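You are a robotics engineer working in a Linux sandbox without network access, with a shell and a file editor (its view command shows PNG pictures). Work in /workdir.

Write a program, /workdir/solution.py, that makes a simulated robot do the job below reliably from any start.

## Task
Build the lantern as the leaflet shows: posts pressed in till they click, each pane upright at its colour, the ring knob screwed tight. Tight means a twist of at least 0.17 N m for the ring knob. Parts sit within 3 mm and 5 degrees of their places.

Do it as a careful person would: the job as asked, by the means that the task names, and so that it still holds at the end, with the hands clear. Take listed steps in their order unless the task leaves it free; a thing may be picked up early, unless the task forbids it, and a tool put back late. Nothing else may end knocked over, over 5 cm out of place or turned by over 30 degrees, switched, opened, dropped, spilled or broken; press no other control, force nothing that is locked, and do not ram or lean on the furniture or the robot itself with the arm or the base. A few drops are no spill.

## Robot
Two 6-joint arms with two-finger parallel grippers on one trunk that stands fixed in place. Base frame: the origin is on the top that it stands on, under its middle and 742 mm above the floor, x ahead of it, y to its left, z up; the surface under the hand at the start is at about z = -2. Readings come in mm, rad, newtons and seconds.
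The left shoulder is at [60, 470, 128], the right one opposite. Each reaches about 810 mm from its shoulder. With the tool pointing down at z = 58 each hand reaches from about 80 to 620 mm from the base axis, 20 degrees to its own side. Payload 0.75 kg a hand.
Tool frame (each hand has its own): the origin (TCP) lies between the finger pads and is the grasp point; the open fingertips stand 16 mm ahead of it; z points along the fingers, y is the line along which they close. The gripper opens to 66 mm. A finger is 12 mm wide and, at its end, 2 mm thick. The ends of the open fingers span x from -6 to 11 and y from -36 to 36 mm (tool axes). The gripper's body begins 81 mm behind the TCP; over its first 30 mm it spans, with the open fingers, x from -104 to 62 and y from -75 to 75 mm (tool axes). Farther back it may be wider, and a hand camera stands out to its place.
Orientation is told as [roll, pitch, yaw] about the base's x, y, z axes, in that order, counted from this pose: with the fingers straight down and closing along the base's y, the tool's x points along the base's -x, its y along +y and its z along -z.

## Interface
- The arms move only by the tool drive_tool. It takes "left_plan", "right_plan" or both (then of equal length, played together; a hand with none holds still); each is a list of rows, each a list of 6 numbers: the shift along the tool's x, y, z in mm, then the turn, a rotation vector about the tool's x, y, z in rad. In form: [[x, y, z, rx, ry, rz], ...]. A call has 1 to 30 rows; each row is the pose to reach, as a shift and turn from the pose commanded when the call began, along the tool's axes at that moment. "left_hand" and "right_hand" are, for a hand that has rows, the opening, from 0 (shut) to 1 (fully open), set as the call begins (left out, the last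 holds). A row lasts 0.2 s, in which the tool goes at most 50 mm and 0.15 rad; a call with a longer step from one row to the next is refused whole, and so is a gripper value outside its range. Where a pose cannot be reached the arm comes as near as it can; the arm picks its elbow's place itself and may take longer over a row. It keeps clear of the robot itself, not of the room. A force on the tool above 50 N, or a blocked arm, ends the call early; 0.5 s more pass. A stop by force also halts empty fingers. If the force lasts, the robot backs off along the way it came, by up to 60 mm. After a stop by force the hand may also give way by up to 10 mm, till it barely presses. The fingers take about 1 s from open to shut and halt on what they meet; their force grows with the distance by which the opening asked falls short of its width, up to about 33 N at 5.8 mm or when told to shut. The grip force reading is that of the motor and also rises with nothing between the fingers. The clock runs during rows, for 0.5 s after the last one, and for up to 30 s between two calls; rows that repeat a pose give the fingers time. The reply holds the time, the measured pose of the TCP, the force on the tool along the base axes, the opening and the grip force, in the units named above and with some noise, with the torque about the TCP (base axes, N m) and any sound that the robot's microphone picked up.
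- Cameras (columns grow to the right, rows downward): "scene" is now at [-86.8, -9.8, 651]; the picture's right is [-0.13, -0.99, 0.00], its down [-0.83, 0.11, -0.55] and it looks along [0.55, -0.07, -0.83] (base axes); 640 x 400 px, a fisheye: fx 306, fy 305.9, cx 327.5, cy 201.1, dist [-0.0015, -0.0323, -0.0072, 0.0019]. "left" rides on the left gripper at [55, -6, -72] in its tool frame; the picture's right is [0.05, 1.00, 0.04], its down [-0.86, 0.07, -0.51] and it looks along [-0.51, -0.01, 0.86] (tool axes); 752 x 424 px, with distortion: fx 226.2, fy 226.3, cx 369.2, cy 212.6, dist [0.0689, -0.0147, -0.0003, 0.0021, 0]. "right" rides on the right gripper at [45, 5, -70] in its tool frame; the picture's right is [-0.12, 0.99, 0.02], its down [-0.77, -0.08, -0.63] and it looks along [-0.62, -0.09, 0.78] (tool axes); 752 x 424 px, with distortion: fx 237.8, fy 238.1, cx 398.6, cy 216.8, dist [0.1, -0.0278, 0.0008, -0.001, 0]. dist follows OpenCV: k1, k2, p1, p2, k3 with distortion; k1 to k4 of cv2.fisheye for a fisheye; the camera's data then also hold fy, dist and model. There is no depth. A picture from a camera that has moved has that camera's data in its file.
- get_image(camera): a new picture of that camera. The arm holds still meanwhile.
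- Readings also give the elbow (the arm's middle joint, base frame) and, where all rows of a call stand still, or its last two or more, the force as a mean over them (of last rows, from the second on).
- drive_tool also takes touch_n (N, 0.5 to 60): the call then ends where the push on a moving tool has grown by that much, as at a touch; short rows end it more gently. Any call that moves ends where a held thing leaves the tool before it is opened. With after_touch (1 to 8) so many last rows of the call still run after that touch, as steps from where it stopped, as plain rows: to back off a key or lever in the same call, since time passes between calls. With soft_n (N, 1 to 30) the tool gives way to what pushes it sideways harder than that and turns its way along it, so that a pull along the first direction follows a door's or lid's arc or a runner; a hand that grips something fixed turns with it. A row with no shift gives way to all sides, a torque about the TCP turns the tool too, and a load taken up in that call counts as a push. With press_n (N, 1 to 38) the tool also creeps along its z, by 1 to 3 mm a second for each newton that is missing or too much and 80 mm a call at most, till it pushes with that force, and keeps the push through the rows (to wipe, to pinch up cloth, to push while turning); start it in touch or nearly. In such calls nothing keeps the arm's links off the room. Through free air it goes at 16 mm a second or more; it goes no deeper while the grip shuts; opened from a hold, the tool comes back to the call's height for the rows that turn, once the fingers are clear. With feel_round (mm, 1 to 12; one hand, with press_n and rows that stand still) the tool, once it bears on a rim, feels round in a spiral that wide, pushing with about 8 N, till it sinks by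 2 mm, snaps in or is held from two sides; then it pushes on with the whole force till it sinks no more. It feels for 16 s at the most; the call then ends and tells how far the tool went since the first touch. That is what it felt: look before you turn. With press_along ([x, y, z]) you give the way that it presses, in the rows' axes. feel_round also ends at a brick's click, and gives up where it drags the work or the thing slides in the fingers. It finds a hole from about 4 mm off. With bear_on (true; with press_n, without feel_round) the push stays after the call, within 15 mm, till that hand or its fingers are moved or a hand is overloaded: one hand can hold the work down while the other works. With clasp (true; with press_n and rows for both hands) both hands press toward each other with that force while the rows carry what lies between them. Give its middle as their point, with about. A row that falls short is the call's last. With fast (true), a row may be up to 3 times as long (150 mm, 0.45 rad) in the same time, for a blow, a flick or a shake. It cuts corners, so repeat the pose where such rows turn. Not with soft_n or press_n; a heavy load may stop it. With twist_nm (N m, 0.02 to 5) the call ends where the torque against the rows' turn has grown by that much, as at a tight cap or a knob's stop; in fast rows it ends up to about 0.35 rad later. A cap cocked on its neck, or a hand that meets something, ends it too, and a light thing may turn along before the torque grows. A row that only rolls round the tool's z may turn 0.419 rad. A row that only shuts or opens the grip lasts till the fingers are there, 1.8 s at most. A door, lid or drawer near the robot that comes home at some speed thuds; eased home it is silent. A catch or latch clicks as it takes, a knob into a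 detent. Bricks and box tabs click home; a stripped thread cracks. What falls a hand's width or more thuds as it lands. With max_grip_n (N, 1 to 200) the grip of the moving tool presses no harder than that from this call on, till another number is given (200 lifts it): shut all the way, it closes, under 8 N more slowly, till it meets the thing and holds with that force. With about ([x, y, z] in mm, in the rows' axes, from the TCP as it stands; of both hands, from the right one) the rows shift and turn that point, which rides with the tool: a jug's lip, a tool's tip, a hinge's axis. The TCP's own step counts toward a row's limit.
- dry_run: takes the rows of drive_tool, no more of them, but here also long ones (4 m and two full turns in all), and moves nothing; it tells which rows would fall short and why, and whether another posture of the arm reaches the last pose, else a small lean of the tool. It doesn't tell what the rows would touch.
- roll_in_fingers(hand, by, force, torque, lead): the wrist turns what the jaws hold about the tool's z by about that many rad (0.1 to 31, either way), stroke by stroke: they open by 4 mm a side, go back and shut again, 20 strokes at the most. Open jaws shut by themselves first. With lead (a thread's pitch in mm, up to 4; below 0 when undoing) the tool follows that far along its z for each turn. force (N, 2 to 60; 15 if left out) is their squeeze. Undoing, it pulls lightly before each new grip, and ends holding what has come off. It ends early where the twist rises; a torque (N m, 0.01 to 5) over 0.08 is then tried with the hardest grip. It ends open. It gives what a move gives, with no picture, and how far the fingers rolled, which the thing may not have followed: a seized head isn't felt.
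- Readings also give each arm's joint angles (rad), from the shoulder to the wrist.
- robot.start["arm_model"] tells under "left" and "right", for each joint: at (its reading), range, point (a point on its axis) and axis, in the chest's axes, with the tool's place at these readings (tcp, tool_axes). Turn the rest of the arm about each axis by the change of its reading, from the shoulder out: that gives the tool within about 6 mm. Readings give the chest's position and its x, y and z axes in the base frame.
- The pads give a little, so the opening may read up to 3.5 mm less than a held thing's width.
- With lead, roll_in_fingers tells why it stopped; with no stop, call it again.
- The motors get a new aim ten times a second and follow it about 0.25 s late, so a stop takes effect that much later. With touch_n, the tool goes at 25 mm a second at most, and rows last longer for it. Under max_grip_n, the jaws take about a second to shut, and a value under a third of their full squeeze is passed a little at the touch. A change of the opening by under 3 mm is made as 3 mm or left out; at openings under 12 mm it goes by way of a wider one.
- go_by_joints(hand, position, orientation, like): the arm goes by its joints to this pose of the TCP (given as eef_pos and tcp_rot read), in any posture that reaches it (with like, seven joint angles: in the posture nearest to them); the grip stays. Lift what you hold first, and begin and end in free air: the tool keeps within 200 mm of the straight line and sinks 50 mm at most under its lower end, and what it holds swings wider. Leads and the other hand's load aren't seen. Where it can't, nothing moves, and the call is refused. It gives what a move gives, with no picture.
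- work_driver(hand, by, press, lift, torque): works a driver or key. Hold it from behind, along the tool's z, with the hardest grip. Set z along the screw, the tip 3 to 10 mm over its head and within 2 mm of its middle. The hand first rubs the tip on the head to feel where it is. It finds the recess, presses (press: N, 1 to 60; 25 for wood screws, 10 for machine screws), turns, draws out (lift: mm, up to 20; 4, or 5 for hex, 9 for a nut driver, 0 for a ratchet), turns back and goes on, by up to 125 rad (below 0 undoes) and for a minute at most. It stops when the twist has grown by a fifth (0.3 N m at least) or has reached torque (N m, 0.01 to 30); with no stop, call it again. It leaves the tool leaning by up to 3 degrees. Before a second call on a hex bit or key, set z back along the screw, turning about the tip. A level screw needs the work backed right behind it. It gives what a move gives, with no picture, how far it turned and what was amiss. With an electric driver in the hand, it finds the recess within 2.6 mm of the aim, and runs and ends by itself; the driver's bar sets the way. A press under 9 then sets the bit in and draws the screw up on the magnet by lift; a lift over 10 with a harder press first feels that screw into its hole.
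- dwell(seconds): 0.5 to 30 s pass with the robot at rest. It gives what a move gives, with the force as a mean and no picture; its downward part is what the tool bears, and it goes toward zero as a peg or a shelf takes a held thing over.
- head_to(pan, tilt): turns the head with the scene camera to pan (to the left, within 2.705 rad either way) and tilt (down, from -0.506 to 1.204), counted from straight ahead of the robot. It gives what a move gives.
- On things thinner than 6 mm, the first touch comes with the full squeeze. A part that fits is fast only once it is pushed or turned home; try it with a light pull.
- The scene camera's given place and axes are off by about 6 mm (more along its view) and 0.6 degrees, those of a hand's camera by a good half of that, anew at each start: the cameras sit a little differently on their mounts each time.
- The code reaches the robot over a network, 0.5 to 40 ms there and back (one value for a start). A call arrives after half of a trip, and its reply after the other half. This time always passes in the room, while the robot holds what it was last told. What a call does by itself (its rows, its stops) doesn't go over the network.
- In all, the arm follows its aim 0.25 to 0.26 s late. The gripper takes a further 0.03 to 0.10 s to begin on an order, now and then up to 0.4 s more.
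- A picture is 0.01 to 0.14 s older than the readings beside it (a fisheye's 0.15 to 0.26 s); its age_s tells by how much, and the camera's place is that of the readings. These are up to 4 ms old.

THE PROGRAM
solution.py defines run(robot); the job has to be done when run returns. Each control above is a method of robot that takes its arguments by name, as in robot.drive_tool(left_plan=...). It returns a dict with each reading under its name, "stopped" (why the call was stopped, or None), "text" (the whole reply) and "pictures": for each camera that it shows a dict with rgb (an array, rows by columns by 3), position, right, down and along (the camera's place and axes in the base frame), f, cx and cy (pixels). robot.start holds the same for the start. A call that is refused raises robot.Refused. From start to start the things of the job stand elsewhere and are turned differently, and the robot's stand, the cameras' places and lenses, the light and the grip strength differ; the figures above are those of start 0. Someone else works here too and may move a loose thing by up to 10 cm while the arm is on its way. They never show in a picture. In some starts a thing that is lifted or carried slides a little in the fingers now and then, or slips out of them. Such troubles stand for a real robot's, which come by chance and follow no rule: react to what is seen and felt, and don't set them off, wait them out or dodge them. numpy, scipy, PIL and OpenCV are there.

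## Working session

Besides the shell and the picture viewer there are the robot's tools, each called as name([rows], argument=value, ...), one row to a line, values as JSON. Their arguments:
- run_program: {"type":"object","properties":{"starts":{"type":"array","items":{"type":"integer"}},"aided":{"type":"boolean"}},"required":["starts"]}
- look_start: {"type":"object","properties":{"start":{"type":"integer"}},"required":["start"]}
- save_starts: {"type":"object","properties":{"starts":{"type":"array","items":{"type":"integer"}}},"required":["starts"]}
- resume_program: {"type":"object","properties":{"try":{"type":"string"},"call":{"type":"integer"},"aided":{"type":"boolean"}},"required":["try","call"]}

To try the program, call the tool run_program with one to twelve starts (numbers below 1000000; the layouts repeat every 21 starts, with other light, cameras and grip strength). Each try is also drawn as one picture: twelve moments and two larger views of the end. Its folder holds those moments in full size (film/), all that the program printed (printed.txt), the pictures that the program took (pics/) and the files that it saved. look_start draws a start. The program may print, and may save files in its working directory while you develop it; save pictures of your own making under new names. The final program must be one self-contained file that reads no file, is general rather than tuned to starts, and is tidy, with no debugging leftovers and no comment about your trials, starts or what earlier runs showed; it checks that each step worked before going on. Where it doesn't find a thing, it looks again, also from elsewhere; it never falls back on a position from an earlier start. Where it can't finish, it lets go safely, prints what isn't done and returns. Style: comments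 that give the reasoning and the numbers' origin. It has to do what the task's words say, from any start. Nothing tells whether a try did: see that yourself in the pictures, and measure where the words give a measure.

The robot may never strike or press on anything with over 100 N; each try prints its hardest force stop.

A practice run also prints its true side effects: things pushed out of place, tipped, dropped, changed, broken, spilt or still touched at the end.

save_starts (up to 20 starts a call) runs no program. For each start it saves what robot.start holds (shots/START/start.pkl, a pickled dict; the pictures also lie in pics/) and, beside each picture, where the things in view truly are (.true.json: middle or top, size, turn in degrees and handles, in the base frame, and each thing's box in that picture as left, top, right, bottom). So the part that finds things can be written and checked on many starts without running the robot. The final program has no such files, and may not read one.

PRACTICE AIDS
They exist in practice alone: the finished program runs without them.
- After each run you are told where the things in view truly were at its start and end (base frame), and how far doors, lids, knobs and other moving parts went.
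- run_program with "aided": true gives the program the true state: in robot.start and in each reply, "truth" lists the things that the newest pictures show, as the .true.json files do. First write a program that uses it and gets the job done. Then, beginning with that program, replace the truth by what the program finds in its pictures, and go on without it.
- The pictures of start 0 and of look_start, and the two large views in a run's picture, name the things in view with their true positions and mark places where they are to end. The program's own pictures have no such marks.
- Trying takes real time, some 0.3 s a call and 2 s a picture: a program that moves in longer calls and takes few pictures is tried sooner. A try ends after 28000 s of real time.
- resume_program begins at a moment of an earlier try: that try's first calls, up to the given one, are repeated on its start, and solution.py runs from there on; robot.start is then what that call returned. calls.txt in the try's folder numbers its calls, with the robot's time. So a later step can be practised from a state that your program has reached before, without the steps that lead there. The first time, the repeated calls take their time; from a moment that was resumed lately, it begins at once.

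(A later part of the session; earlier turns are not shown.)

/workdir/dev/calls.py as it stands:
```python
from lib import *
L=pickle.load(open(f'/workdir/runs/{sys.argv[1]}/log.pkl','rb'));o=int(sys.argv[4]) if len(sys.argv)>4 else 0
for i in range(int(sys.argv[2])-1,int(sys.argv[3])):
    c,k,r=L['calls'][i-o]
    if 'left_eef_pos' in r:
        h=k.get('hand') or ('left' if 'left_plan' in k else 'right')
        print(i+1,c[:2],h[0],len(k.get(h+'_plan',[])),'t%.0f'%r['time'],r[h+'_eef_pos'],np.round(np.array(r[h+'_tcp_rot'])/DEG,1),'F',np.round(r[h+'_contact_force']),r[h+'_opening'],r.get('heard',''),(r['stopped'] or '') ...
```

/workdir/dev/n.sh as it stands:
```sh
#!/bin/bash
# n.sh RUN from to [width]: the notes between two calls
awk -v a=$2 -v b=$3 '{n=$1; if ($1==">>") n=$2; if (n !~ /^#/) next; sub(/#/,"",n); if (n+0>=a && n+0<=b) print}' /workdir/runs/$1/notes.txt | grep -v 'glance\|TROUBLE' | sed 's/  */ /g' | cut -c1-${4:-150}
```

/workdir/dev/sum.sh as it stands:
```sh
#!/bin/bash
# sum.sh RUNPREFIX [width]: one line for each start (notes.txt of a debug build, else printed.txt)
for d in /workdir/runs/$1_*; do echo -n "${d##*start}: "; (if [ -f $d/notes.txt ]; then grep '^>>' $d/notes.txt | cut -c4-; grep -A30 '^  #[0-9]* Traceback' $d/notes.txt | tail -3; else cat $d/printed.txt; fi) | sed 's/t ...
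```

run_program(starts=[108,109,110,112,113,114,116,117,118,119,120,125])

```text
start 108: the program ran to its end; ended at 1454 s after 757 calls; force stops 0; side effects: none; picture: runs/031_start108/film.png
truly, at the start (base frame, mm): lantern base middle [211.0, -162.0, 11.0], turned -72.0 degrees; lantern candle middle [211.0, 55.0, 29.0], turned 5.0 degrees; green pane middle [426.0, -148.0, 78.0], turned 9.0 degrees; yellow pane middle [447.0, -286.0, 78.0], turned 9.0 degrees; blue pane middle [440.0, -240.0, 78.0], turned 9.0 degrees; red pane middle [433.0, -194.0, 78.0], turned 9.0 degrees; top frame middle [113.0, 255.0, 0.0], turned 107.0 degrees; copper roof middle [453.0, -465.0, 35.0], turned 90.0 degrees; corner post middle [420.0, 292.0, 93.0], turned 83.0 degrees; corner post middle [414.0, 244.0, 93.0], turned 83.0 degrees; corner post middle [408.0, 195.0, 93.0], turned 83.0 degrees; corner post middle [402.0, 147.0, 93.0], turned 83.0 degrees; ring knob middle [315.0, 210.0, 3.0], turned 12.0 degrees; post holder middle [411.0, 220.0, 5.0], turned -97.0 degrees; pane holder middle [437.0, -218.0, 8.0], turned -81.0 degrees; lantern leaflet middle [628.0, 51.0, 135.0], turned -80.0 degrees
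truly, at the end (base frame, mm): lantern base middle [195.0, -164.0, 11.0], turned -66.0 degrees; green pane middle [252.0, -139.0, 94.0], turned 114.0 degrees; yellow pane middle [139.0, -189.0, 94.0], turned -66.0 degrees; blue pane middle [171.0, -107.0, 94.0], turned -156.0 degrees; red pane middle [221.0, -220.0, 94.0], turned 24.0 degrees; top frame middle [195.0, -164.0, 180.0], turned -157.0 degrees; copper roof middle [196.0, -164.0, 221.0], turned -155.0 degrees; corner post middle [227.0, -82.0, 93.0], turned 114.0 degrees; corner post middle [113.0, -133.0, 93.0], turned 114.0 degrees; corner post middle [277.0, -195.0, 93.0], turned 24.0 degrees; corner post middle [164.0, -246.0, 93.0], turned 113.0 degrees; ring knob middle [196.0, -164.0, 281.0], turned 79.0 degrees

start 109: the program ran to its end; ended at 1424 s after 772 calls; force stops 0; side effects: none; picture: runs/031_start109/film.png
truly, at the start (base frame, mm): lantern base middle [247.0, -42.0, 15.0], turned 0.0 degrees; lantern candle middle [237.0, 91.0, 34.0], turned 95.0 degrees; green pane middle [288.0, -191.0, 82.0], turned 17.0 degrees; yellow pane middle [301.0, -235.0, 82.0], turned 17.0 degrees; blue pane middle [315.0, -279.0, 82.0], turned 17.0 degrees; red pane middle [328.0, -323.0, 82.0], turned 17.0 degrees; top frame middle [213.0, 301.0, 5.0], turned -91.0 degrees; copper roof middle [271.0, -479.0, 39.0], turned -178.0 degrees; corner post middle [437.0, 101.0, 97.0], turned 89.0 degrees; corner post middle [436.0, 53.0, 97.0], turned 7.0 degrees; corner post middle [435.0, 4.0, 97.0], turned 96.0 degrees; corner post middle [434.0, -44.0, 97.0], turned 89.0 degrees; ring knob middle [318.0, 118.0, 7.0], turned 16.0 degrees; pane holder middle [309.0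, -259.0, 13.0], turned -73.0 degrees; post holder middle [435.0, 28.0, 10.0], turned -91.0 degrees; lantern leaflet middle [604.0, -186.0, 135.0], turned -92.0 degrees
truly, at the end (base frame, mm): lantern base middle [189.0, -81.0, 15.0], turned -1.0 degrees; green pane middle [189.0, -20.0, 98.0], turned -1.0 degrees; blue pane middle [128.0, -80.0, 98.0], turned 89.0 degrees; red pane middle [251.0, -81.0, 98.0], turned 89.0 degrees; top frame middle [189.0, -81.0, 184.0], turned 178.0 degrees; copper roof middle [189.0, -81.0, 224.0], turned 87.0 degrees; corner post middle [128.0, -19.0, 98.0], turned 179.0 degrees; corner post middle [251.0, -20.0, 98.0], turned 88.0 degrees; corner post middle [127.0, -142.0, 98.0], turned -1.0 degrees; corner post middle [250.0, -144.0, 98.0], turned -90.0 degrees; ring knob middle [189.0, -81.0, 283.0], turned -64.0 degrees; pane holder middle [309.0, -260.0, 13.0], turned -74.0 degrees

start 110: the program ran to its end; ended at 1269 s after 678 calls; force stops 0; side effects: none; picture: runs/031_start110/film.png
truly, at the start (base frame, mm): lantern base middle [201.0, -107.0, 9.0], turned -177.0 degrees; lantern candle middle [304.0, 47.0, 26.0], turned 134.0 degrees; green pane middle [376.0, -233.0, 70.0], turned -2.0 degrees; yellow pane middle [374.0, -275.0, 70.0], turned -2.0 degrees; blue pane middle [373.0, -317.0, 70.0], turned -2.0 degrees; red pane middle [371.0, -359.0, 70.0], turned -2.0 degrees; top frame middle [270.0, 265.0, 0.0], turned 9.0 degrees; copper roof middle [339.0, -587.0, 31.0], turned -21.0 degrees; corner post middle [397.0, 125.0, 84.0], turned -170.0 degrees; corner post middle [400.0, 81.0, 84.0], turned 93.0 degrees; corner post middle [402.0, 36.0, 84.0], turned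 93.0 degrees; corner post middle [404.0, -8.0, 84.0], turned 93.0 degrees; ring knob middle [231.0, 79.0, 2.0], turned -86.0 degrees; post holder middle [401.0, 59.0, 5.0], turned -87.0 degrees; pane holder middle [373.0, -298.0, 7.0], turned -92.0 degrees; lantern leaflet middle [560.0, -125.0, 123.0], turned -93.0 degrees
truly, at the end (base frame, mm): lantern base middle [201.0, -107.0, 9.0], turned -177.0 degrees; yellow pane middle [198.0, -50.0, 85.0], turned -177.0 degrees; red pane middle [144.0, -110.0, 85.0], turned 94.0 degrees; top frame middle [201.0, -107.0, 164.0], turned 93.0 degrees; copper roof middle [201.0, -107.0, 201.0], turned 91.0 degrees; corner post middle [148.0, -166.0, 85.0], turned 94.0 degrees; corner post middle [253.0, -47.0, 85.0], turned -177.0 degrees; corner post middle [141.0, -54.0, 85.0], turned -86.0 degrees; ring knob middle [201.0, -107.0, 255.0], turned -105.0 degrees; pane holder middle [373.0, -298.0, 7.0], turned -92.0 degrees

start 112: the program ran to its end; ended at 1557 s after 827 calls; force stops 0; side effects: none; picture: runs/031_start112/film.png
truly, at the start (base frame, mm): lantern base middle [286.0, -24.0, 7.0], turned -178.0 degrees; lantern candle middle [364.0, 225.0, 24.0], turned -31.0 degrees; green pane middle [345.0, -250.0, 70.0], turned -5.0 degrees; yellow pane middle [341.0, -293.0, 70.0], turned -5.0 degrees; blue pane middle [348.0, -206.0, 70.0], turned -5.0 degrees; red pane middle [352.0, -162.0, 70.0], turned -5.0 degrees; top frame middle [181.0, 298.0, -3.0], turned -123.0 degrees; copper roof middle [269.0, -518.0, 30.0], turned 59.0 degrees; corner post middle [435.0, 273.0, 85.0], turned 101.0 degrees; corner post middle [444.0, 228.0, 85.0], turned 99.0 degrees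; corner post middle [453.0, 183.0, 85.0], turned 3.0 degrees; corner post middle [462.0, 139.0, 85.0], turned 101.0 degrees; ring knob middle [282.0, 116.0, 0.0], turned -69.0 degrees; pane holder middle [346.0, -230.0, 5.0], turned -95.0 degrees; lantern leaflet middle [627.0, -88.0, 124.0], turned -90.0 degrees; post holder middle [449.0, 206.0, 2.0], turned -79.0 degrees
truly, at the end (base frame, mm): lantern base middle [221.0, -66.0, 7.0], turned -168.0 degrees; blue pane middle [279.0, -54.0, 86.0], turned 102.0 degrees; red pane middle [165.0, -79.0, 86.0], turned -78.0 degrees; top frame middle [221.0, -67.0, 167.0], turned 102.0 degrees; copper roof middle [222.0, -68.0, 205.0], turned -79.0 degrees; corner post middle [291.0, -111.0, 85.0], turned 102.0 degrees; corner post middle [177.0, -136.0, 85.0], turned 102.0 degrees; corner post middle [266.0, 3.0, 85.0], turned 102.0 degrees; corner post middle [152.0, -22.0, 85.0], turned 12.0 degrees; ring knob middle [222.0, -68.0, 261.0], turned -67.0 degrees; pane holder middle [346.0, -230.0, 5.0], turned -95.0 degrees

start 113: the program ran to its end; ended at 1466 s after 779 calls; force stops 0; side effects: none; picture: runs/031_start113/film.png
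truly, at the start (base frame, mm): lantern base middle [291.0, -37.0, 17.0], turned -29.0 degrees; lantern candle middle [168.0, -169.0, 34.0], turned 101.0 degrees; green pane middle [311.0, -232.0, 81.0], turned -40.0 degrees; yellow pane middle [228.0, -331.0, 81.0], turned -40.0 degrees; blue pane middle [256.0, -297.0, 81.0], turned -40.0 degrees; red pane middle [285.0, -263.0, 81.0], turned -40.0 degrees; top frame middle [266.0, 358.0, 7.0], turned -77.0 degrees; copper roof middle [305.0, -523.0, 40.0], turned 132.0 degrees; corner post middle [453.0, 242.0, 96.0], turned 81.0 degrees; corner post middle [442.0, 197.0, 96.0], turned -5.0 degrees; corner post middle [431.0, 151.0, 96.0], turned -13.0 degrees; corner post middle [420.0, 106.0, 96.0], turned 76.0 degrees; ring knob middle [304.0, 119.0, 9.0], turned -10.0 degrees; post holder middle [436.0, 174.0, 12.0], turned -104.0 degrees; pane holder middle [269.0, -282.0, 15.0], turned -130.0 degrees; lantern leaflet middle [559.0, -139.0, 142.0], turned -101.0 degrees
truly, at the end (base frame, mm): lantern base middle [192.0, -95.0, 17.0], turned -28.0 degrees; green pane middle [220.0, -42.0, 97.0], turned 152.0 degrees; blue pane middle [140.0, -68.0, 97.0], turned -118.0 degrees; top frame middle [192.0, -95.0, 179.0], turned -28.0 degrees; copper roof middle [191.0, -95.0, 218.0], turned 151.0 degrees; corner post middle [168.0, -15.0, 96.0], turned 62.0 degrees; corner post middle [272.0, -70.0, 96.0], turned -29.0 degrees; corner post middle [112.0, -119.0, 96.0], turned -29.0 degrees; ring knob middle [191.0, -95.0, 274.0], turned 68.0 degrees; pane holder middle [269.0, -282.0, 15.0], turned -130.0 degrees

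start 114: the program ran to its end; ended at 1558 s after 832 calls; force stops 0; side effects: none; picture: runs/031_start114/film.png
truly, at the start (base frame, mm): lantern base middle [279.0, -49.0, 17.0], turned -92.0 degrees; lantern candle middle [463.0, -74.0, 36.0], turned -139.0 degrees; green pane middle [456.0, 130.0, 85.0], turned -24.0 degrees; yellow pane middle [437.0, 87.0, 85.0], turned -24.0 degrees; blue pane middle [495.0, 217.0, 85.0], turned -24.0 degrees; red pane middle [475.0, 173.0, 85.0], turned -24.0 degrees; top frame middle [299.0, 352.0, 6.0], turned 48.0 degrees; copper roof middle [152.0, -264.0, 41.0], turned 147.0 degrees; corner post middle [371.0, -265.0, 101.0], turned 62.0 degrees; corner post middle [350.0, -310.0, 101.0], turned 63.0 degrees; corner post middle [330.0, -355.0, 101.0], turned -113.0 degrees; corner post middle [309.0, -400.0, 101.0], turned -118.0 degrees; ring knob middle [255.0, 138.0, 9.0], turned 28.0 degrees; pane holder middle [465.0, 150.0, 15.0], turned -114.0 degrees; lantern leaflet middle [584.0, -135.0, 123.0], turned -100.0 degrees; post holder middle [340.0, -332.0, 11.0], turned -115.0 degrees
truly, at the end (base frame, mm): lantern base middle [182.0, 106.0, 17.0], turned -92.0 degrees; yellow pane middle [119.0, 107.0, 102.0], turned -92.0 degrees; copper roof middle [182.0, 105.0, 231.0], turned 88.0 degrees; corner post middle [117.0, 45.0, 101.0], turned 178.0 degrees; corner post middle [121.0, 171.0, 101.0], turned -92.0 degrees; ring knob middle [182.0, 105.0, 292.0], turned -126.0 degrees; post holder middle [340.0, -332.0, 11.0], turned -115.0 degrees

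start 116: the program ran to its end; ended at 2104 s after 1242 calls; force stops 0; side effects: none; picture: runs/031_start116/film.png
truly, at the start (base frame, mm): lantern base middle [346.0, -79.0, 13.0], turned 172.0 degrees; lantern candle middle [261.0, 88.0, 31.0], turned 74.0 degrees; green pane middle [321.0, -368.0, 78.0], turned -12.0 degrees; yellow pane middle [330.0, -324.0, 78.0], turned -12.0 degrees; blue pane middle [339.0, -280.0, 78.0], turned -12.0 degrees; red pane middle [348.0, -236.0, 78.0], turned -12.0 degrees; top frame middle [251.0, 392.0, 3.0], turned 176.0 degrees; copper roof middle [436.0, -516.0, 36.0], turned 168.0 degrees; corner post middle [356.0, 206.0, 93.0], turned -77.0 degrees; corner post middle [367.0, 160.0, 93.0], turned 103.0 degrees; corner post middle [377.0, 114.0, 93.0], turned -173.0 degrees; corner post middle [388.0, 68.0, 93.0], turned 103.0 degrees; ring knob middle [150.0, 126.0, 5.0], turned 78.0 degrees; post holder middle [372.0, 137.0, 8.0], turned -77.0 degrees; lantern leaflet middle [549.0, 69.0, 135.0], turned -87.0 degrees; pane holder middle [334.0, -304.0, 11.0], turned -102.0 degrees
truly, at the end (base frame, mm): lantern base middle [245.0, -87.0, 13.0], turned 163.0 degrees; yellow pane middle [264.0, -29.0, 94.0], turned 163.0 degrees; blue pane middle [303.0, -105.0, 94.0], turned -107.0 degrees; red pane middle [188.0, -69.0, 94.0], turned -107.0 degrees; top frame middle [245.0, -87.0, 178.0], turned -108.0 degrees; copper roof middle [246.0, -87.0, 217.0], turned -109.0 degrees; corner post middle [285.0, -162.0, 93.0], turned -109.0 degrees; corner post middle [170.0, -127.0, 93.0], turned 73.0 degrees; corner post middle [321.0, -47.0, 93.0], turned 164.0 degrees; corner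 post middle [206.0, -12.0, 93.0], turned -107.0 degrees; ring knob middle [246.0, -87.0, 275.0], turned -160.0 degrees; pane holder middle [334.0, -304.0, 11.0], turned -102.0 degrees

start 117: the program ran to its end; ended at 1343 s after 717 calls; force stops 0; side effects: none; picture: runs/031_start117/film.png
truly, at the start (base frame, mm): lantern base middle [138.0, -162.0, 13.0], turned -61.0 degrees; lantern candle middle [361.0, -58.0, 31.0], turned -134.0 degrees; green pane middle [411.0, -181.0, 79.0], turned -4.0 degrees; yellow pane middle [404.0, -272.0, 79.0], turned -4.0 degrees; blue pane middle [408.0, -226.0, 79.0], turned -4.0 degrees; red pane middle [415.0, -134.0, 79.0], turned -4.0 degrees; top frame middle [282.0, 418.0, 2.0], turned 39.0 degrees; copper roof middle [327.0, -485.0, 37.0], turned -63.0 degrees; corner post middle [363.0, 267.0, 94.0], turned 78.0 degrees; corner post middle [351.0, 220.0, 94.0], turned -15.0 degrees; corner post middle [339.0, 174.0, 94.0], turned 75.0 degrees; corner post middle [326.0, 127.0, 94.0], turned 75.0 degrees; ring knob middle [227.0, 97.0, 5.0], turned -27.0 degrees; post holder middle [345.0, 197.0, 7.0], turned -105.0 degrees; pane holder middle [409.0, -205.0, 11.0], turned -94.0 degrees; lantern leaflet middle [587.0, 149.0, 133.0], turned -83.0 degrees
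truly, at the end (base frame, mm): lantern base middle [138.0, -159.0, 13.0], turned -61.0 degrees; green pane middle [192.0, -129.0, 95.0], turned -61.0 degrees; yellow pane middle [84.0, -188.0, 95.0], turned 119.0 degrees; blue pane middle [108.0, -106.0, 95.0], turned 29.0 degrees; top frame middle [138.0, -159.0, 180.0], turned 29.0 degrees; copper roof middle [138.0, -159.0, 221.0], turned -62.0 degrees; corner post middle [162.0, -76.0, 95.0], turned 119.0 degrees; corner post middle [55.0, -135.0, 95.0], turned -63.0 degrees; corner post middle [221.0, -183.0, 95.0], turned 119.0 degrees; corner post middle [114.0, -242.0, 95.0], turned 119.0 degrees; ring knob middle [138.0, -159.0, 279.0], turned -24.0 degrees

start 118: the program ran to its end; ended at 1442 s after 767 calls; force stops 0; side effects: none; picture: runs/031_start118/film.png
truly, at the start (base frame, mm): lantern base middle [200.0, 105.0, 11.0], turned -34.0 degrees; lantern candle middle [298.0, -93.0, 29.0], turned 59.0 degrees; green pane middle [410.0, -167.0, 75.0], turned -5.0 degrees; yellow pane middle [414.0, -123.0, 75.0], turned -5.0 degrees; blue pane middle [419.0, -78.0, 75.0], turned -5.0 degrees; red pane middle [423.0, -34.0, 75.0], turned -5.0 degrees; top frame middle [333.0, 392.0, 1.0], turned -92.0 degrees; copper roof middle [264.0, -313.0, 34.0], turned 63.0 degrees; corner post middle [405.0, 247.0, 90.0], turned 80.0 degrees; corner post middle [397.0, 202.0, 90.0], turned -108.0 degrees; corner post middle [389.0, 156.0, 90.0], turned 168.0 degrees; corner post middle [380.0, 111.0, 90.0], turned 89.0 degrees; ring knob middle [190.0, 256.0, 3.0], turned -2.0 degrees; post holder middle [393.0, 179.0, 6.0], turned -100.0 degrees; pane holder middle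 [416.0, -102.0, 9.0], turned -95.0 degrees
truly, at the end (base frame, mm): lantern base middle [158.0, -51.0, 11.0], turned -44.0 degrees; green pane middle [198.0, -9.0, 91.0], turned 136.0 degrees; yellow pane middle [117.0, -95.0, 91.0], turned 136.0 degrees; blue pane middle [115.0, -10.0, 91.0], turned 46.0 degrees; red pane middle [201.0, -93.0, 91.0], turned 46.0 degrees; top frame middle [158.0, -51.0, 173.0], turned -135.0 degrees; copper roof middle [158.0, -51.0, 212.0], turned 44.0 degrees; corner post middle [156.0, 32.0, 90.0], turned 47.0 degrees; corner post middle [74.0, -53.0, 90.0], turned 47.0 degrees; corner post middle [241.0, -50.0, 90.0], turned 46.0 degrees; corner post middle [160.0, -135.0, 90.0], turned 136.0 degrees; ring knob middle [158.0, -51.0, 268.0], turned -141.0 degrees

start 119: the program ran to its end; ended at 1549 s after 852 calls; force stops 0; side effects: none; picture: runs/031_start119/film.png
truly, at the start (base frame, mm): lantern base middle [369.0, -5.0, 8.0], turned 92.0 degrees; lantern candle middle [206.0, -72.0, 27.0], turned 59.0 degrees; green pane middle [395.0, -260.0, 74.0], turned 5.0 degrees; yellow pane middle [391.0, -215.0, 74.0], turned 5.0 degrees; blue pane middle [402.0, -351.0, 74.0], turned 5.0 degrees; red pane middle [398.0, -305.0, 74.0], turned 5.0 degrees; top frame middle [207.0, 284.0, -2.0], turned -169.0 degrees; copper roof middle [107.0, -222.0, 32.0], turned -171.0 degrees; corner post middle [392.0, 288.0, 89.0], turned -92.0 degrees; corner post middle [397.0, 241.0, 89.0], turned 104.0 degrees; corner post middle [402.0, 194.0, 89.0], turned 96.0 degrees; corner post middle [408.0, 147.0, 89.0], turned -80.0 degrees; ring knob middle [222.0, 32.0, 1.0], turned 127.0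 degrees; post holder middle [400.0, 218.0, 3.0], turned -84.0 degrees; lantern leaflet middle [602.0, 7.0, 130.0], turned -82.0 degrees; pane holder middle [397.0, -285.0, 6.0], turned -85.0 degrees
truly, at the end (base frame, mm): lantern base middle [276.0, -122.0, 8.0], turned 116.0 degrees; green pane middle [221.0, -148.0, 90.0], turned -64.0 degrees; yellow pane middle [330.0, -96.0, 90.0], turned -64.0 degrees; blue pane middle [302.0, -176.0, 90.0], turned 26.0 degrees; red pane middle [249.0, -67.0, 90.0], turned 26.0 degrees; top frame middle [274.0, -122.0, 174.0], turned -154.0 degrees; copper roof middle [274.0, -122.0, 214.0], turned 115.0 degrees; corner post middle [247.0, -203.0, 89.0], turned -63.0 degrees; corner post middle [357.0, -150.0, 89.0], turned 117.0 degrees; corner post middle [195.0, -94.0, 89.0], turned 116.0 degrees; corner post middle [304.0, -41.0, 89.0], turned 26.0 degrees; ring knob middle [274.0, -122.0, 272.0], turned -6.0 degrees; pane holder middle [397.0, -285.0, 6.0], turned -85.0 degrees

start 120: the program ran to its end; ended at 1341 s after 702 calls; force stops 0; side effects: none; picture: runs/031_start120/film.png
truly, at the start (base frame, mm): lantern base middle [288.0, -34.0, 17.0], turned -108.0 degrees; lantern candle middle [401.0, -94.0, 34.0], turned -122.0 degrees; green pane middle [323.0, -256.0, 81.0], turned 9.0 degrees; yellow pane middle [316.0, -213.0, 81.0], turned 9.0 degrees; blue pane middle [331.0, -300.0, 81.0], turned 9.0 degrees; red pane middle [338.0, -344.0, 81.0], turned 9.0 degrees; top frame middle [154.0, 136.0, 7.0], turned 174.0 degrees; copper roof middle [405.0, -454.0, 40.0], turned -78.0 degrees; corner post middle [374.0, 269.0, 95.0], turned 93.0 degrees; corner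 post middle [376.0, 222.0, 95.0], turned 93.0 degrees; corner post middle [378.0, 176.0, 95.0], turned -179.0 degrees; corner post middle [380.0, 130.0, 95.0], turned 93.0 degrees; ring knob middle [286.0, 95.0, 9.0], turned -121.0 degrees; post holder middle [377.0, 199.0, 12.0], turned -87.0 degrees; pane holder middle [327.0, -280.0, 15.0], turned -81.0 degrees; lantern leaflet middle [584.0, -30.0, 141.0], turned -83.0 degrees
truly, at the end (base frame, mm): lantern base middle [249.0, -91.0, 17.0], turned -101.0 degrees; green pane middle [307.0, -101.0, 96.0], turned -101.0 degrees; yellow pane middle [191.0, -79.0, 96.0], turned -101.0 degrees; blue pane middle [260.0, -33.0, 96.0], turned -11.0 degrees; red pane middle [238.0, -149.0, 96.0], turned -11.0 degrees; top frame middle [249.0, -91.0, 178.0], turned -101.0 degrees; copper roof middle [249.0, -91.0, 217.0], turned -13.0 degrees; corner post middle [296.0, -160.0, 95.0], turned 79.0 degrees; corner post middle [180.0, -138.0, 95.0], turned 79.0 degrees; corner post middle [318.0, -44.0, 95.0], turned 169.0 degrees; corner post middle [202.0, -22.0, 95.0], turned -101.0 degrees; ring knob middle [249.0, -91.0, 273.0], turned -129.0 degrees; pane holder middle [327.0, -280.0, 15.0], turned -81.0 degrees

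start 125: the program ran to its end; ended at 1426 s after 800 calls; force stops 0; side effects: none; picture: runs/031_start125/film.png
truly, at the start (base frame, mm): lantern base middle [204.0, -25.0, 12.0], turned -54.0 degrees; lantern candle middle [193.0, 116.0, 28.0], turned -66.0 degrees; green pane middle [169.0, -181.0, 72.0], turned -26.0 degrees; yellow pane middle [149.0, -222.0, 72.0], turned -26.0 degrees; blue pane middle [115.0, -294.0, 72.0], turned 154.0 degrees; red pane middle [131.0, -259.0, 72.0], turned 154.0 degrees; top frame middle [431.0, 326.0, 2.0], turned 175.0 degrees; copper roof middle [-141.0, -257.0, 33.0], turned 167.0 degrees; corner post middle [437.0, 151.0, 86.0], turned -47.0 degrees; corner post middle [406.0, 120.0, 86.0], turned 46.0 degrees; corner post middle [376.0, 88.0, 86.0], turned -36.0 degrees; corner post middle [346.0, 57.0, 86.0], turned 139.0 degrees; ring knob middle [102.0, 166.0, 4.0], turned -17.0 degrees; lantern leaflet middle [394.0, -167.0, 120.0], turned -120.0 degrees; post holder middle [391.0, 104.0, 7.0], turned -134.0 degrees; pane holder middle [141.0, -239.0, 10.0], turned -116.0 degrees
truly, at the end (base frame, mm): lantern base middle [205.0, -43.0, 12.0], turned -56.0 degrees; green pane middle [251.0, -12.0, 86.0], turned 124.0 degrees; yellow pane middle [159.0, -73.0, 86.0], turned 124.0 degrees; blue pane middle [175.0, 3.0, 86.0], turned -146.0 degrees; top frame middle [205.0, -43.0, 163.0], turned 123.0 degrees; copper roof middle [205.0, -43.0, 200.0], turned -58.0 degrees; corner post middle [220.0, 34.0, 86.0], turned -56.0 degrees; corner post middle [128.0, -28.0, 86.0], turned 124.0 degrees; corner post middle [282.0, -58.0, 86.0], turned 34.0 degrees; corner post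 middle [190.0, -120.0, 86.0], turned -146.0 degrees; ring knob middle [205.0, -43.0, 253.0], turned 75.0 degrees; lantern leaflet middle [394.0, -167.0, 120.0], turned -120.0 degrees
```

```bash
cd /workdir/dev; ./sum.sh 031 420; grep -h "deeper" ../runs/031_*/notes.txt | sed 's/[][]/ /g' | awk '{d=$9-($5>$8?$5:$8); printf "%.0f ", d}'; echo; grep "MARK done" ../runs/031_start116/notes.txt | awk '{printf "%s %s | ",$1,$4}'
```

```text
108: slide;nfw-r;nfw-r;nfw-r;#518 !the right arm was stopped: stopped in row 7 (right hand): the held thing left the tool; the commanded pose is now the measured one;#518 the roof has slipped out of the hand;#521 looking for the roof;twist 0.45;off 0.8;BUILT;
109: slide;mv candle;twist 0.45;off 0.1;BUILT;
110: nfw-r;nfw-r;twist 0.49;off 0.7;BUILT;
112: slide;mv candle;mv ring knob;twist 0.48;off 1.6;off 0.7;BUILT;
113: mv candle;slide;twist 0.54;off 1.7;off 1.2;BUILT;
114: mv ring knob;slide;nfw-l;mv candle;twist 0.44;off 1.3;off 1.6;off 0.3;BUILT;
116: slide;#71 !the right arm was stopped: stopped in row 9 (right hand): the held thing left the tool; the commanded pose is now the measured one;#71 the base has slipped out of the hand;#74 looking for the base;slide;#85 !the right arm was stopped: stopped in row 8 (right hand): the held thing left the tool; the commanded pose is now the measured one;#85 the base has slipped out of the hand;#88 looking for the base;slid
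117: #50 !the top frame has been moved;twist 0.43;off 1.5;off 0.5;BUILT;
118: slide;nfw-r;mv candle;twist 0.45;off 1.2;BUILT;
119: mv roof;mv candle;slide;#365 !the candle has not stayed in its place;twist 0.43;off 0.8;BUILT;
120: slide;twist 0.44;off 0.7;BUILT;
125: slide;#94 going on without another view: the right camera has nowhere to look from;#164 going on without another view: the right camera has nowhere to look from;#536 !the top frame is not between the fingers;#539 looking for the top frame;twist 0.57;off 1.3;off 0.5;BUILT;
14 17 17 15 20 17 16 14 16 17 17 20 20 14 18 20 19 20 19 17 16 16 18 16 17 13 19 14 16 19 12 15 15 15 15 16 19 18 20 18 14 18 18 15 21 16 13 15 
#206 post | #266 post | #320 post | #360 post | #729 candle | #779 blue | #837 green | #879 red | #940 yellow | #984 top | #1040 roof | #1081 ring | 
```

```bash
cd /workdir/dev; grep "^>>" ../runs/031_start116/notes.txt | tail -n +9 | cut -c1-110; ./n.sh 031_start116 392 440 110 | grep -v "settled"| head -40;  ./n.sh 031_start116 700 730 110 | grep -v "settled"; ./n.sh 031_start119 352 367 110 | grep -v settled
```

```text
>> #89 sliding the base within reach
>> #102 trying again: the right arm was stopped: stopped in row 11 (right hand): the held thing left the tool;
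>> #102 the base has slipped out of the hand
>> #105 looking for the base
>> #106 sliding the base within reach
>> #117 trying again: the right arm was stopped: stopped in row 7 (right hand): the held thing left the tool; 
>> #117 the base has slipped out of the hand
>> #120 looking for the base
>> #121 sliding the base within reach
>> #132 trying again: the right arm was stopped: stopped in row 7 (right hand): the held thing left the tool; 
>> #132 the base has slipped out of the hand
>> #135 looking for the base
>> #136 sliding the base within reach
>> #148 trying again: the right arm was stopped: stopped in row 9 (right hand): the held thing left the tool; 
>> #148 the base has slipped out of the hand
>> #151 looking for the base
>> #363 moving the candle to a handier place
>> #376 trying again: no free way for the right arm
>> #516 trying again: the candle does not go in
>> #610 trying again: the candle does not go in
>> #626 moving the candle to a handier place
>> #671 trying again: the base is not where it was
>> #682 trying again: the base is not where it was
>> #687 looking for the base
>> #1221 the ring knob took a twist of 0.50 N m, as the wrist reads it
>> #1228 the roof is 1.3 mm off the base's axis
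>> #1235 the roof is 0.2 mm off the base's axis
>> #1242 The lantern is built.
 #392 line up [-0.65 -5.91 24.97]
 #395 line up [-0.65 -5.95 24.88]
 #396 MARK lined candle t=751 cpu=132
 #399 dipped 5 [ -2.2 -13.97 34.18] 10.0 [-1. 2.5 43. ]
 #403 miss base pic 152 right m0.95 n237 s57
 #403 line up [ -3.1 -18.27 19.58]
 #406 line up [ 0.2 -5.93 24.31]
 #409 line up [ 0.13 -4.35 24.28]
 #417 line up [-0.88 -8.42 22.03]
 #423 MARK lined candle t=779 cpu=139
 #426 dipped 5 [ 0.37 -9.94 34.16] 10.0 [-6.5 -2.8 41. ]
 #429 line up [ -0.51 -15.61 19.86]
 #432 line up [ 2.25 -6.07 24.31]
 #435 line up [ 2.03 -2.72 24.89]
 #438 line up [ 1.95 -2.6 24.58]
 #700 spotted base [241.49 -81.62 -4.5 ] 0.69
 #707 line up [-1.2 -0.27 10.75]
 #715 line up [ 0.56 -0.32 -1.37]
 #715 MARK lined candle t=1191 cpu=222
 #718 dipped 5 [-0.95 -0.64 7.14] 10.0 [-0.6 1.7 1.7]
 #721 dipped 8 [-0.88 -0.72 3.8 ] 10.0 [-0.7 -1.3 2.8]
 #722 down -1.0 [-0.46 0.24 0.92] [-1.1 -2.1 2. ]
 #724 miss candle pic 284 right m0.72 n50 s48
 #724 seen [-0.38 0.17 0.73] in hand [ 0.04 0.1 -1.34 0.38 0.25 0.01]
 #729 final True 1.249079564027042 [-0.18 0.15 1.01 -0.12 0.03 0. ]
 #729 MARK done candle t=1203 cpu=224
 #354 line up [-0.17 0.33 -0.07]
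 #354 MARK lined candle t=640 cpu=115
 #357 miss candle pic 135 right m0.53 n45 s1
 #357 miss candle pic 135 right m0.53 n45 s1
 #357 dipped 5 [ 0.41 -0.22 4.05] 10.1 [-0.4 -1.5 -0.1]
 #358 down -1.0 [ 0.29 -0.01 0.34] [0.6 0.5 9. ]
 #360 miss candle pic 137 right m0.53 n45 s1
 #360 miss candle pic 137 right m0.53 n45 s1
 #360 seen [ 0.29 -0.16 0.33] in hand [ 0.23 0.06 -0.53 0.13 -0.53 -0. ]
 #365 final True 2.9626640886796327 [-0.38 0.41 2.85 -0.62 -0.02 -0.01]
>> #365 trying again: the candle has not stayed in its place
```

```bash
cd /workdir/dev; python calls.py 031_start116 68 72 | cut -c1-100; python calls.py 031_start116 83 85 | cut -c1-100; python calls.py 031_start116 100 102 | cut -c1-100;  grep "gripped base\|spotted base\|site" ../runs/031_start116/notes.txt | sed 's/  */ /g' | cut -c1-110 | head -12; python calls.py 027_start90 90 92 | cut -c1-100; grep -h "base at" ../runs/031_*/notes.txt | sed 's/  */ /g' | cut -c1-70;  python show.py 031_start116 67 82 386 391 398 399
```

```text
69 go r 0 t197 [344.7, -72.6, 38.4] [-2.  -3.2 24.7] F [-5. -6.  1.] 66.0  
70 dr r 2 t198 [344.2, -72.2, 37.6] [-2.  -3.  24.6] F [ -8. -11.   1.] 50.0  
71 dr r 24 t201 [291.0, -81.6, 35.1] [-1.6 -3.2 24.8] F [-1. -1. -0.] 0.0  stopped in row 9 (right h
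72 dr r 25 t207 [312.4, -475.9, 380.0] [ -2.6 -18.1   0.8] F [5. 0. 5.] 0.0  
83 go r 0 t230 [333.2, -79.1, 38.5] [-1.8 -3.4 24.3] F [2. 1. 3.] 66.0  
84 dr r 2 t231 [332.8, -78.9, 37.8] [-1.8 -3.4 24.3] F [1. 0. 5.] 50.0  
85 dr r 16 t234 [288.2, -93.3, 35.8] [-1.9 -3.2 24.7] F [-0.  0. -1.] 0.0  stopped in row 8 (right h
100 go r 0 t265 [323.0, -86.8, 37.7] [-2.2 -3.3 25.4] F [-5. -8.  1.] 65.6  
101 dr r 2 t267 [323.2, -86.4, 37.7] [-2.2 -3.3 25.7] F [-1. -3. -0.] 50.0  
102 dr r 19 t270 [256.3, -86.9, 35.8] [-1.4 -3.3 25.7] F [-1.  1.  0.] 0.0  stopped in row 11 (right
 #11 spotted base [335.14 -69.07 -4.05] 0.71
 #62 site 1.379869268479038 [341.62 -76.01 -4.94] [241.62 -96.01 0. ] []
 #70 gripped base 50.0 50.07524308998125 33.3 [-6.21 -9.51 0.54]
 #75 spotted base [329.75 -83.24 -4.97] 0.72
 #75 site 1.1216370213557838 [329.75 -83.24 -4.97] [ 269.75 -103.24 0. ] []
 #84 gripped base 50.0 50.08346149993251 33.0 [0.42 0.63 3.61]
 #89 spotted base [319.07 -90.98 -4.99] 0.71
 #89 site 1.2333333333333334 [319.07 -90.98 -4.99] [239.07 -90.98 0. ] []
 #101 gripped base 50.0 50.09049040635409 32.8 [-2.96 -5.03 0.34]
 #106 spotted base [295.61 -92.01 -4.96] 0.71
 #106 site 0.9901840221408595 [295.61 -92.01 -4.96] [255.61 -92.01 0. ] []
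 #115 gripped base 50.0 50.09627971978081 33.4 [-0.02 -0.49 5.71]
90 go l 0 t243 [279.9, 9.4, 41.4] [ 1.   0.1 24.2] F [-1.  2. -4.] 66.0  
91 dr l 2 t245 [279.8, 9.6, 41.7] [ 1.   0.1 24.2] F [ 3. -6. -1.] 50.3  
92 dr l 30 t249 [195.4, -32.9, 39.7] [ 1.  -0.4 32.5] F [ 3. -9.  1.] 0.0  stopped in row 15 (left h
 #71 base at [-4.99 -6.97 0. 0. 0. 0.03] [ 189.63 -167.54 -6.86] [4.61
 #73 base at [-7.23 -3.3 0. 0. 0. -0.02] [185.09 -80.49 -3.41] [1.5 0.
 #75 base at [ 7.81 1.59 0. 0. 0. -0.01] [219. -61.08 -9.53] [4.87 0.0
 #92 base at [-5.98 -2.12 0. 0. 0. 0.01] [190.01 -91.95 -1.3 ] [1.02 0
 #93 base at [ 0.22 -1.06 0. 0. 0. -0. ] [186.52 107.82 -1.25] [3.86 0
 #71 base at [ 0.33 -2.42 0. 0. 0. 0. ] [166.11 -49.55 -6.74] [2.52 0.
 #118 base at [1.14 2.47 0. 0. 0. 0.01] [ 276.54 -119.99 -8.66] [6.78 
 #74 base at [-0.04 -0.43 0. 0. 0. 0.01] [254.5 -94.28 -1.01] [1.03 0.
 #75 base at [ 0.44 -6.19 0. 0. 0. -0.01] [205.77 -43.95 -5.35] [2.9 0
```

View /workdir/v/a.png

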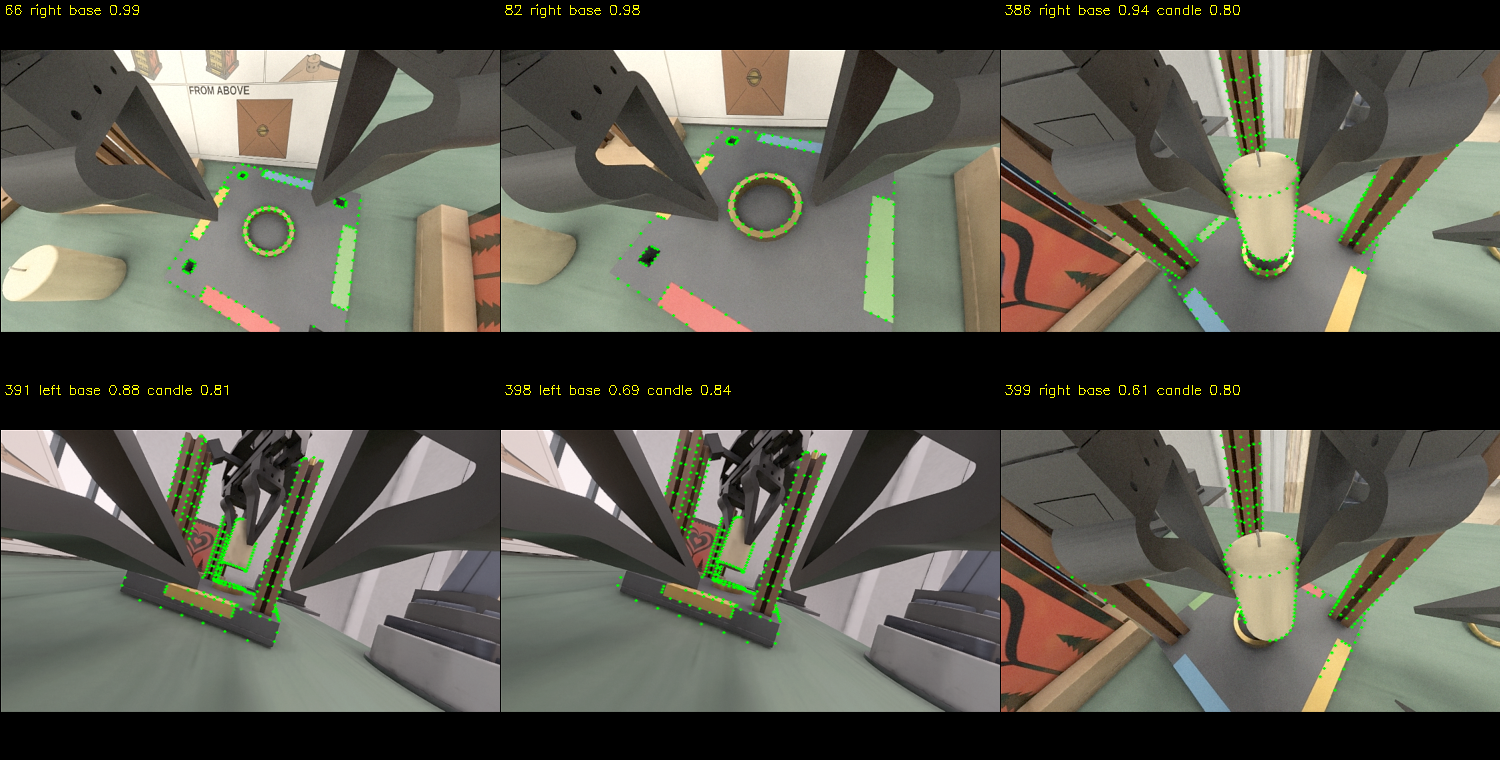

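```bash
cd /workdir/dev; sed -n '1,80p;106,215p' ../src/k_reach.py; ./n.sh 031_start116 360 390 110 | grep -v settled; grep -A9 "#376 TROUBLE" ../runs/031_start116/notes.txt | grep -v "^ *File\|\^" | cut -c1-110
```

```text
# ----------------------------------------------------------------------------
# Which hand takes what and how, and where the lantern has to stand for that
# ----------------------------------------------------------------------------

LIFT = 40.0  # enough to draw a post or a pane out of its holder, or the fingers off the knob's ring
EXTRA_MOVE = 0.7  # what it costs a plan to move a thing once more, against the awkwardness of its steps
STROKE = np.pi / 2  # to screw, the wrist rolls from minus this to plus this: the ring looks the same at both ends


def ease(space, q):
    """How well an arm can pass through four postures, from a grip upward: from 0 (barely) to 10.

    Joints far from their ends count, and room round the hand.
    """
    zero = space.world.state[ARM[space.hand]][ZERO]
    score = np.minimum(70 * np.minimum(leeway(q), leeway(q - zero)).min(axis=-1), 10)
    usable = score > 0
    # At the grip itself the fingertips may be all but on the table.
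    gaps = space.clearance(q[usable].reshape(-1, 6)).reshape(-1, 4)
    score[usable] = np.minimum(score[usable], 2 * np.where(gaps[:, 0] > 0, gaps[:, 1:].min(axis=1) - 2, gaps[:, 0]))
    return score


def awkwardness(score):
    """What a step of this ease costs a plan.

    Nothing from 5 up, much if a nudge to the base would spoil it, most if it cannot be done.
    """
    return max(5 - score, 0) ** 2 / 4 + 8 * max(2 - score, 0) if score > 0 else 50


def way_out(space, tool):
    """A pose clear of the work from which the hand can go to the tool pose in a line, and back."""
    ways = unit(np.linspace(-tool[:3, 2], UP, 3))
    lines = pose(np.eye(3), ways[:, None] * np.linspace(10, 60, 6)[:, None]) @ tool
    room = np.minimum(space.room(lines), 25)
    best = np.argmax(np.minimum.accumulate(room, axis=1).sum(axis=1) + 0.5 * room[:, -1])
    return lines[best, max(np.sum(room[best] > -99) - 1, 0)]


class Move:
    """The best hand and grip to take a part from where it is to one of several goals.

    here and there hold the ease by hand, goal, spin and grip. At the goal, the part ends turned by spin.
    """

    def __init__(self, kind, scale, here, there):
        scores = np.minimum(here.max(axis=2, keepdims=True), there) + 0.01 * np.minimum(there, 10) - 0.1
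        hand, self.goal, last, grip = np.unravel_index(scores.argmax(), scores.shape)
        first = here[hand, 0, :, grip].argmax()
        self.score, self.hand, self.grip = scores.max(), list(SIDE)[hand], kind.tools(scale)[first, grip]
        self.spin = kind.spins[last] @ inv(kind.spins[first])


class Planner(Scout):
    def steps(self):
        """The parts in the leaflet's order, which has the blue and green panes before the red and yellow ones."""
        panes = sorted(self.panes, key=lambda pane: pane.name)
        return self.posts + [self.candle] + panes + [self.frame, self.roof, self.knob]

    def wide(self, part):
        return min(part.kind.width * self.world.scale + part.kind.spare, FULL_OPENING)

    def eases(self, part, poses, rise, gone=()):
        """How well the part can be held at each pose and on its way up, by hand, pose, spin and grip."""
        tools = poses[:, None, None] @ part.kind.tools(self.world.scale)
        way = shift(z=np.array([0, 8, rise / 2, rise])) @ tools[..., None, :, :]
        spaces = [Space(self.world, hand, self.wide(part), [part, *gone], loaded=False, alone=True) for hand in SIDE]
        uprightness = 1 - 0.3 * tilt_of(tools @ FINGERS_DOWN)
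        return np.array([ease(space, inverse(space.hand, way)) for space in spaces]) * uprightness

    def taking(self, part):
        return self.eases(part, self.world.pose(part)[None], LIFT)

    def fitting(self, part):
        return self.eases(part, self.world.on(part.bed, part.home @ part.kind.fits), part.kind.rise * self.world.scale)

    def move(self, part, there):
        return Move(part.kind, self.world.scale, self.taking(part), there)

    def gaps_round(self, part, seats):
        """For the robot's stand (None) and each thing on the table, its gap to the part at each of the seats."""
        world = self.world
        balls = carried(shift(z=world.table) @ seats @ sized(part.kind.lies[0], world.scale),
                        shape_balls(part.shape, world.scale))
        gaps = {thing: shape_gap(balls, thing.shape, world.pose(thing), world.size(thing))
                for thing in world.known() if thing is not part and thing.parent is None}
        return {None: shape_gap(balls, STAND_SHAPE, np.eye(4), 1.0), **gaps}

    @contextlib.contextmanager
    def foreseeing(self, count, seat):
        """Supposes that the base stood at the seat, and that so many steps were done."""
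        with self.world.supposing():
            self.world.put(self.base, None, seat, np.zeros(6))
            self.share_out_sockets()
            for part in self.steps()[:count]:
                self.world.put(part, part.bed, part.home, np.zeros(6))
            yield

    def step_ease(self, count, seat, gone):
        """The ease of the step after so many others, with the base at the seat and some parts out of the way."""
        steps = self.steps()
        with self.foreseeing(count, seat):
            for part in gone:
                part.known = part in steps[:count]
            if count == len(steps):
                return self.screwing()[0]
            part = steps[count]
            there = self.fitting(part)
            if part in self.posts + self.panes:
                return self.move(part, there).score
            # The other parts can be set down on the way, to change hands or grip.
            return min(there.max(), self.taking(part).max() if part.known else 10)

    def building_site(self):
        """The path along which to slide the base so that all steps are within easy reach, and the parts in its way.

        The path is None if the base had best stay. Sites are tried from near to far, each only till
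        it is worse than the best so far. The step that ruled out one site is tried first on the next.
        """
        world, now = self.world, self.world.pose(self.base)
        x, y, yaw = combinations(np.arange(-260, 261, 20), np.arange(-260, 261, 20),
                                 np.array([0, -12, 12, -24, 24]) * DEG)
        costs = np.hypot(x, y) / 150 + abs(yaw) + EXTRA_MOVE * ((x != 0) | (y != 0) | (yaw != 0))
        best, least, here, shares = None, np.inf, self.taking(self.base), np.linspace(0, 1, 9)[1:]
        built = world.whole(self.base)[1:]
        counts = list(range(len(built), len(self.steps()) + 1))
        for i in np.argsort(costs):
            if costs[i] >= least:
                break
            path = standing(now[0, 3] + shares * x[i], now[1, 3] + shares * y[i], 0, yaw_of(now) + shares * yaw[i])
            in_way = [thing for thing, gaps in self.gaps_round(self.base, path).items()
                      if costs[i] and np.any(gaps < 4 + 10 * shares)]
            cost = costs[i] + sum(EXTRA_MOVE if thing and thing.kind else np.inf for thing in in_way)
            for count in list(counts):
                if cost < least:
                    cost += awkwardness(self.step_ease(count, path[-1], in_way))
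                    counts.insert(0, counts.pop(counts.index(count)))
            if costs[i] and cost < least:
                on_way = self.eases(self.base, shift(z=world.table) @ path[3::4], LIFT, in_way + built)
                there = on_way.min(axis=1, keepdims=True)
                cost += awkwardness(Move(BASE, world.scale, here, there).score)
            if cost < least:
                best, least = (path if costs[i] else None, in_way), cost
        note('site', least, place_of(now), None if best[0] is None else place_of(best[0][-1]), [t.name for t in best[1]])
        return best

    def free_seats(self, part, path, count=2000):
        """Seats on the table that are clear of all things and of the base's path, and the room round each."""
        world = self.world
        # The table, 1260 by 740 mm, reaches at least 120 mm beyond this patch.
        seats = world.table_end @ standing(RANDOM.uniform(-1080, -200, count), RANDOM.uniform(-390, -60, count), 0,
                                           RANDOM.uniform(-np.pi, np.pi, count))
        balls = carried(seats @ sized(part.kind.lies[0], world.scale), shape_balls(part.shape, world.scale))
        gaps = list(self.gaps_round(part, seats).values())
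        gaps += [shape_gap(balls, BASE.shape, seat, world.scale) for seat in path]
        # Small parts would fit into the top frame, where the fingers have no room.
        gaps.append(gap(seats, world.pose(self.frame))[0] - 60 + 200 * (part is self.frame))
        room = np.minimum(np.min(gaps, axis=0), 70)
        return seats[room > 15], room[room > 15]

    def stopover(self, part, path):
        """A free seat to which the part can be taken, and from there into the lantern at the end of its path.

        Returns the ease of it all (0.1 if only the first move can be made), the first move and the seat.
        """
        world, here, count = self.world, self.taking(part), self.steps().index(part)
        seats, room = self.free_seats(part, path)
        poses = shift(z=world.table) @ seats @ sized(part.kind.lies[0], world.scale)
        with self.foreseeing(count, path[-1]):
            there = self.fitting(part)
        # The joints' ranges alone tell which seats are worth trying first.
        tools = poses[:, None, None] @ part.kind.tools(world.scale)
        reach = np.array([70 * leeway(inverse(hand, tools)).max(axis=1) for hand in SIDE])
        hope = np.minimum(*[np.minimum(reach, end.max(axis=(1, 2))[:, None]).max(axis=(0, 2)) for end in (here, there)])
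        best = 0, None, None
        for i in np.argsort(0.05 * norm(place_of(seats) - [250, 0, 0]) - room - 10 * np.minimum(hope, 7))[:60]:
            first = Move(part.kind, world.scale, here, self.eases(part, poses[i:i + 1], LIFT))
            if first.score <= best[0]:
                continue
            with self.foreseeing(count, path[-1]):
                world.put(part, None, seats[i], np.zeros(6), part.kind.lies[0])
                score = min(first.score, max(self.move(part, there).score, 0.1))
            if score > best[0]:
                best = score, first, seats[i]
            if score > 5:
                break
        return best


 #360 final True -0.039197093192059995 [ 0.35 0.16 -0.17 0.07 0.18 -0.22]
 #360 MARK done post 4 t=676 cpu=116
>> #363 moving the candle to a handier place
 #363 pick candle right 9.2
 #374 gripped candle 38.8 40.09263010821464 32.9 [ 1.17 3.71 -0.77]
 #376 in hand [ 0.28 -0.05 -0.72 -0.31 0.11 0.08]
>> #376 trying again: no free way for the right arm
 #386 line up [-1.6 -5.51 24.91]
 #389 line up [-0.78 -5.08 25.19]
  #376 TROUBLE Traceback (most recent call last):
    return step(*arguments)
    self.stop_over(part, first, seat)
    self.set_down(part, None, seat, part.kind.lies[0] @ move.spin)
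```

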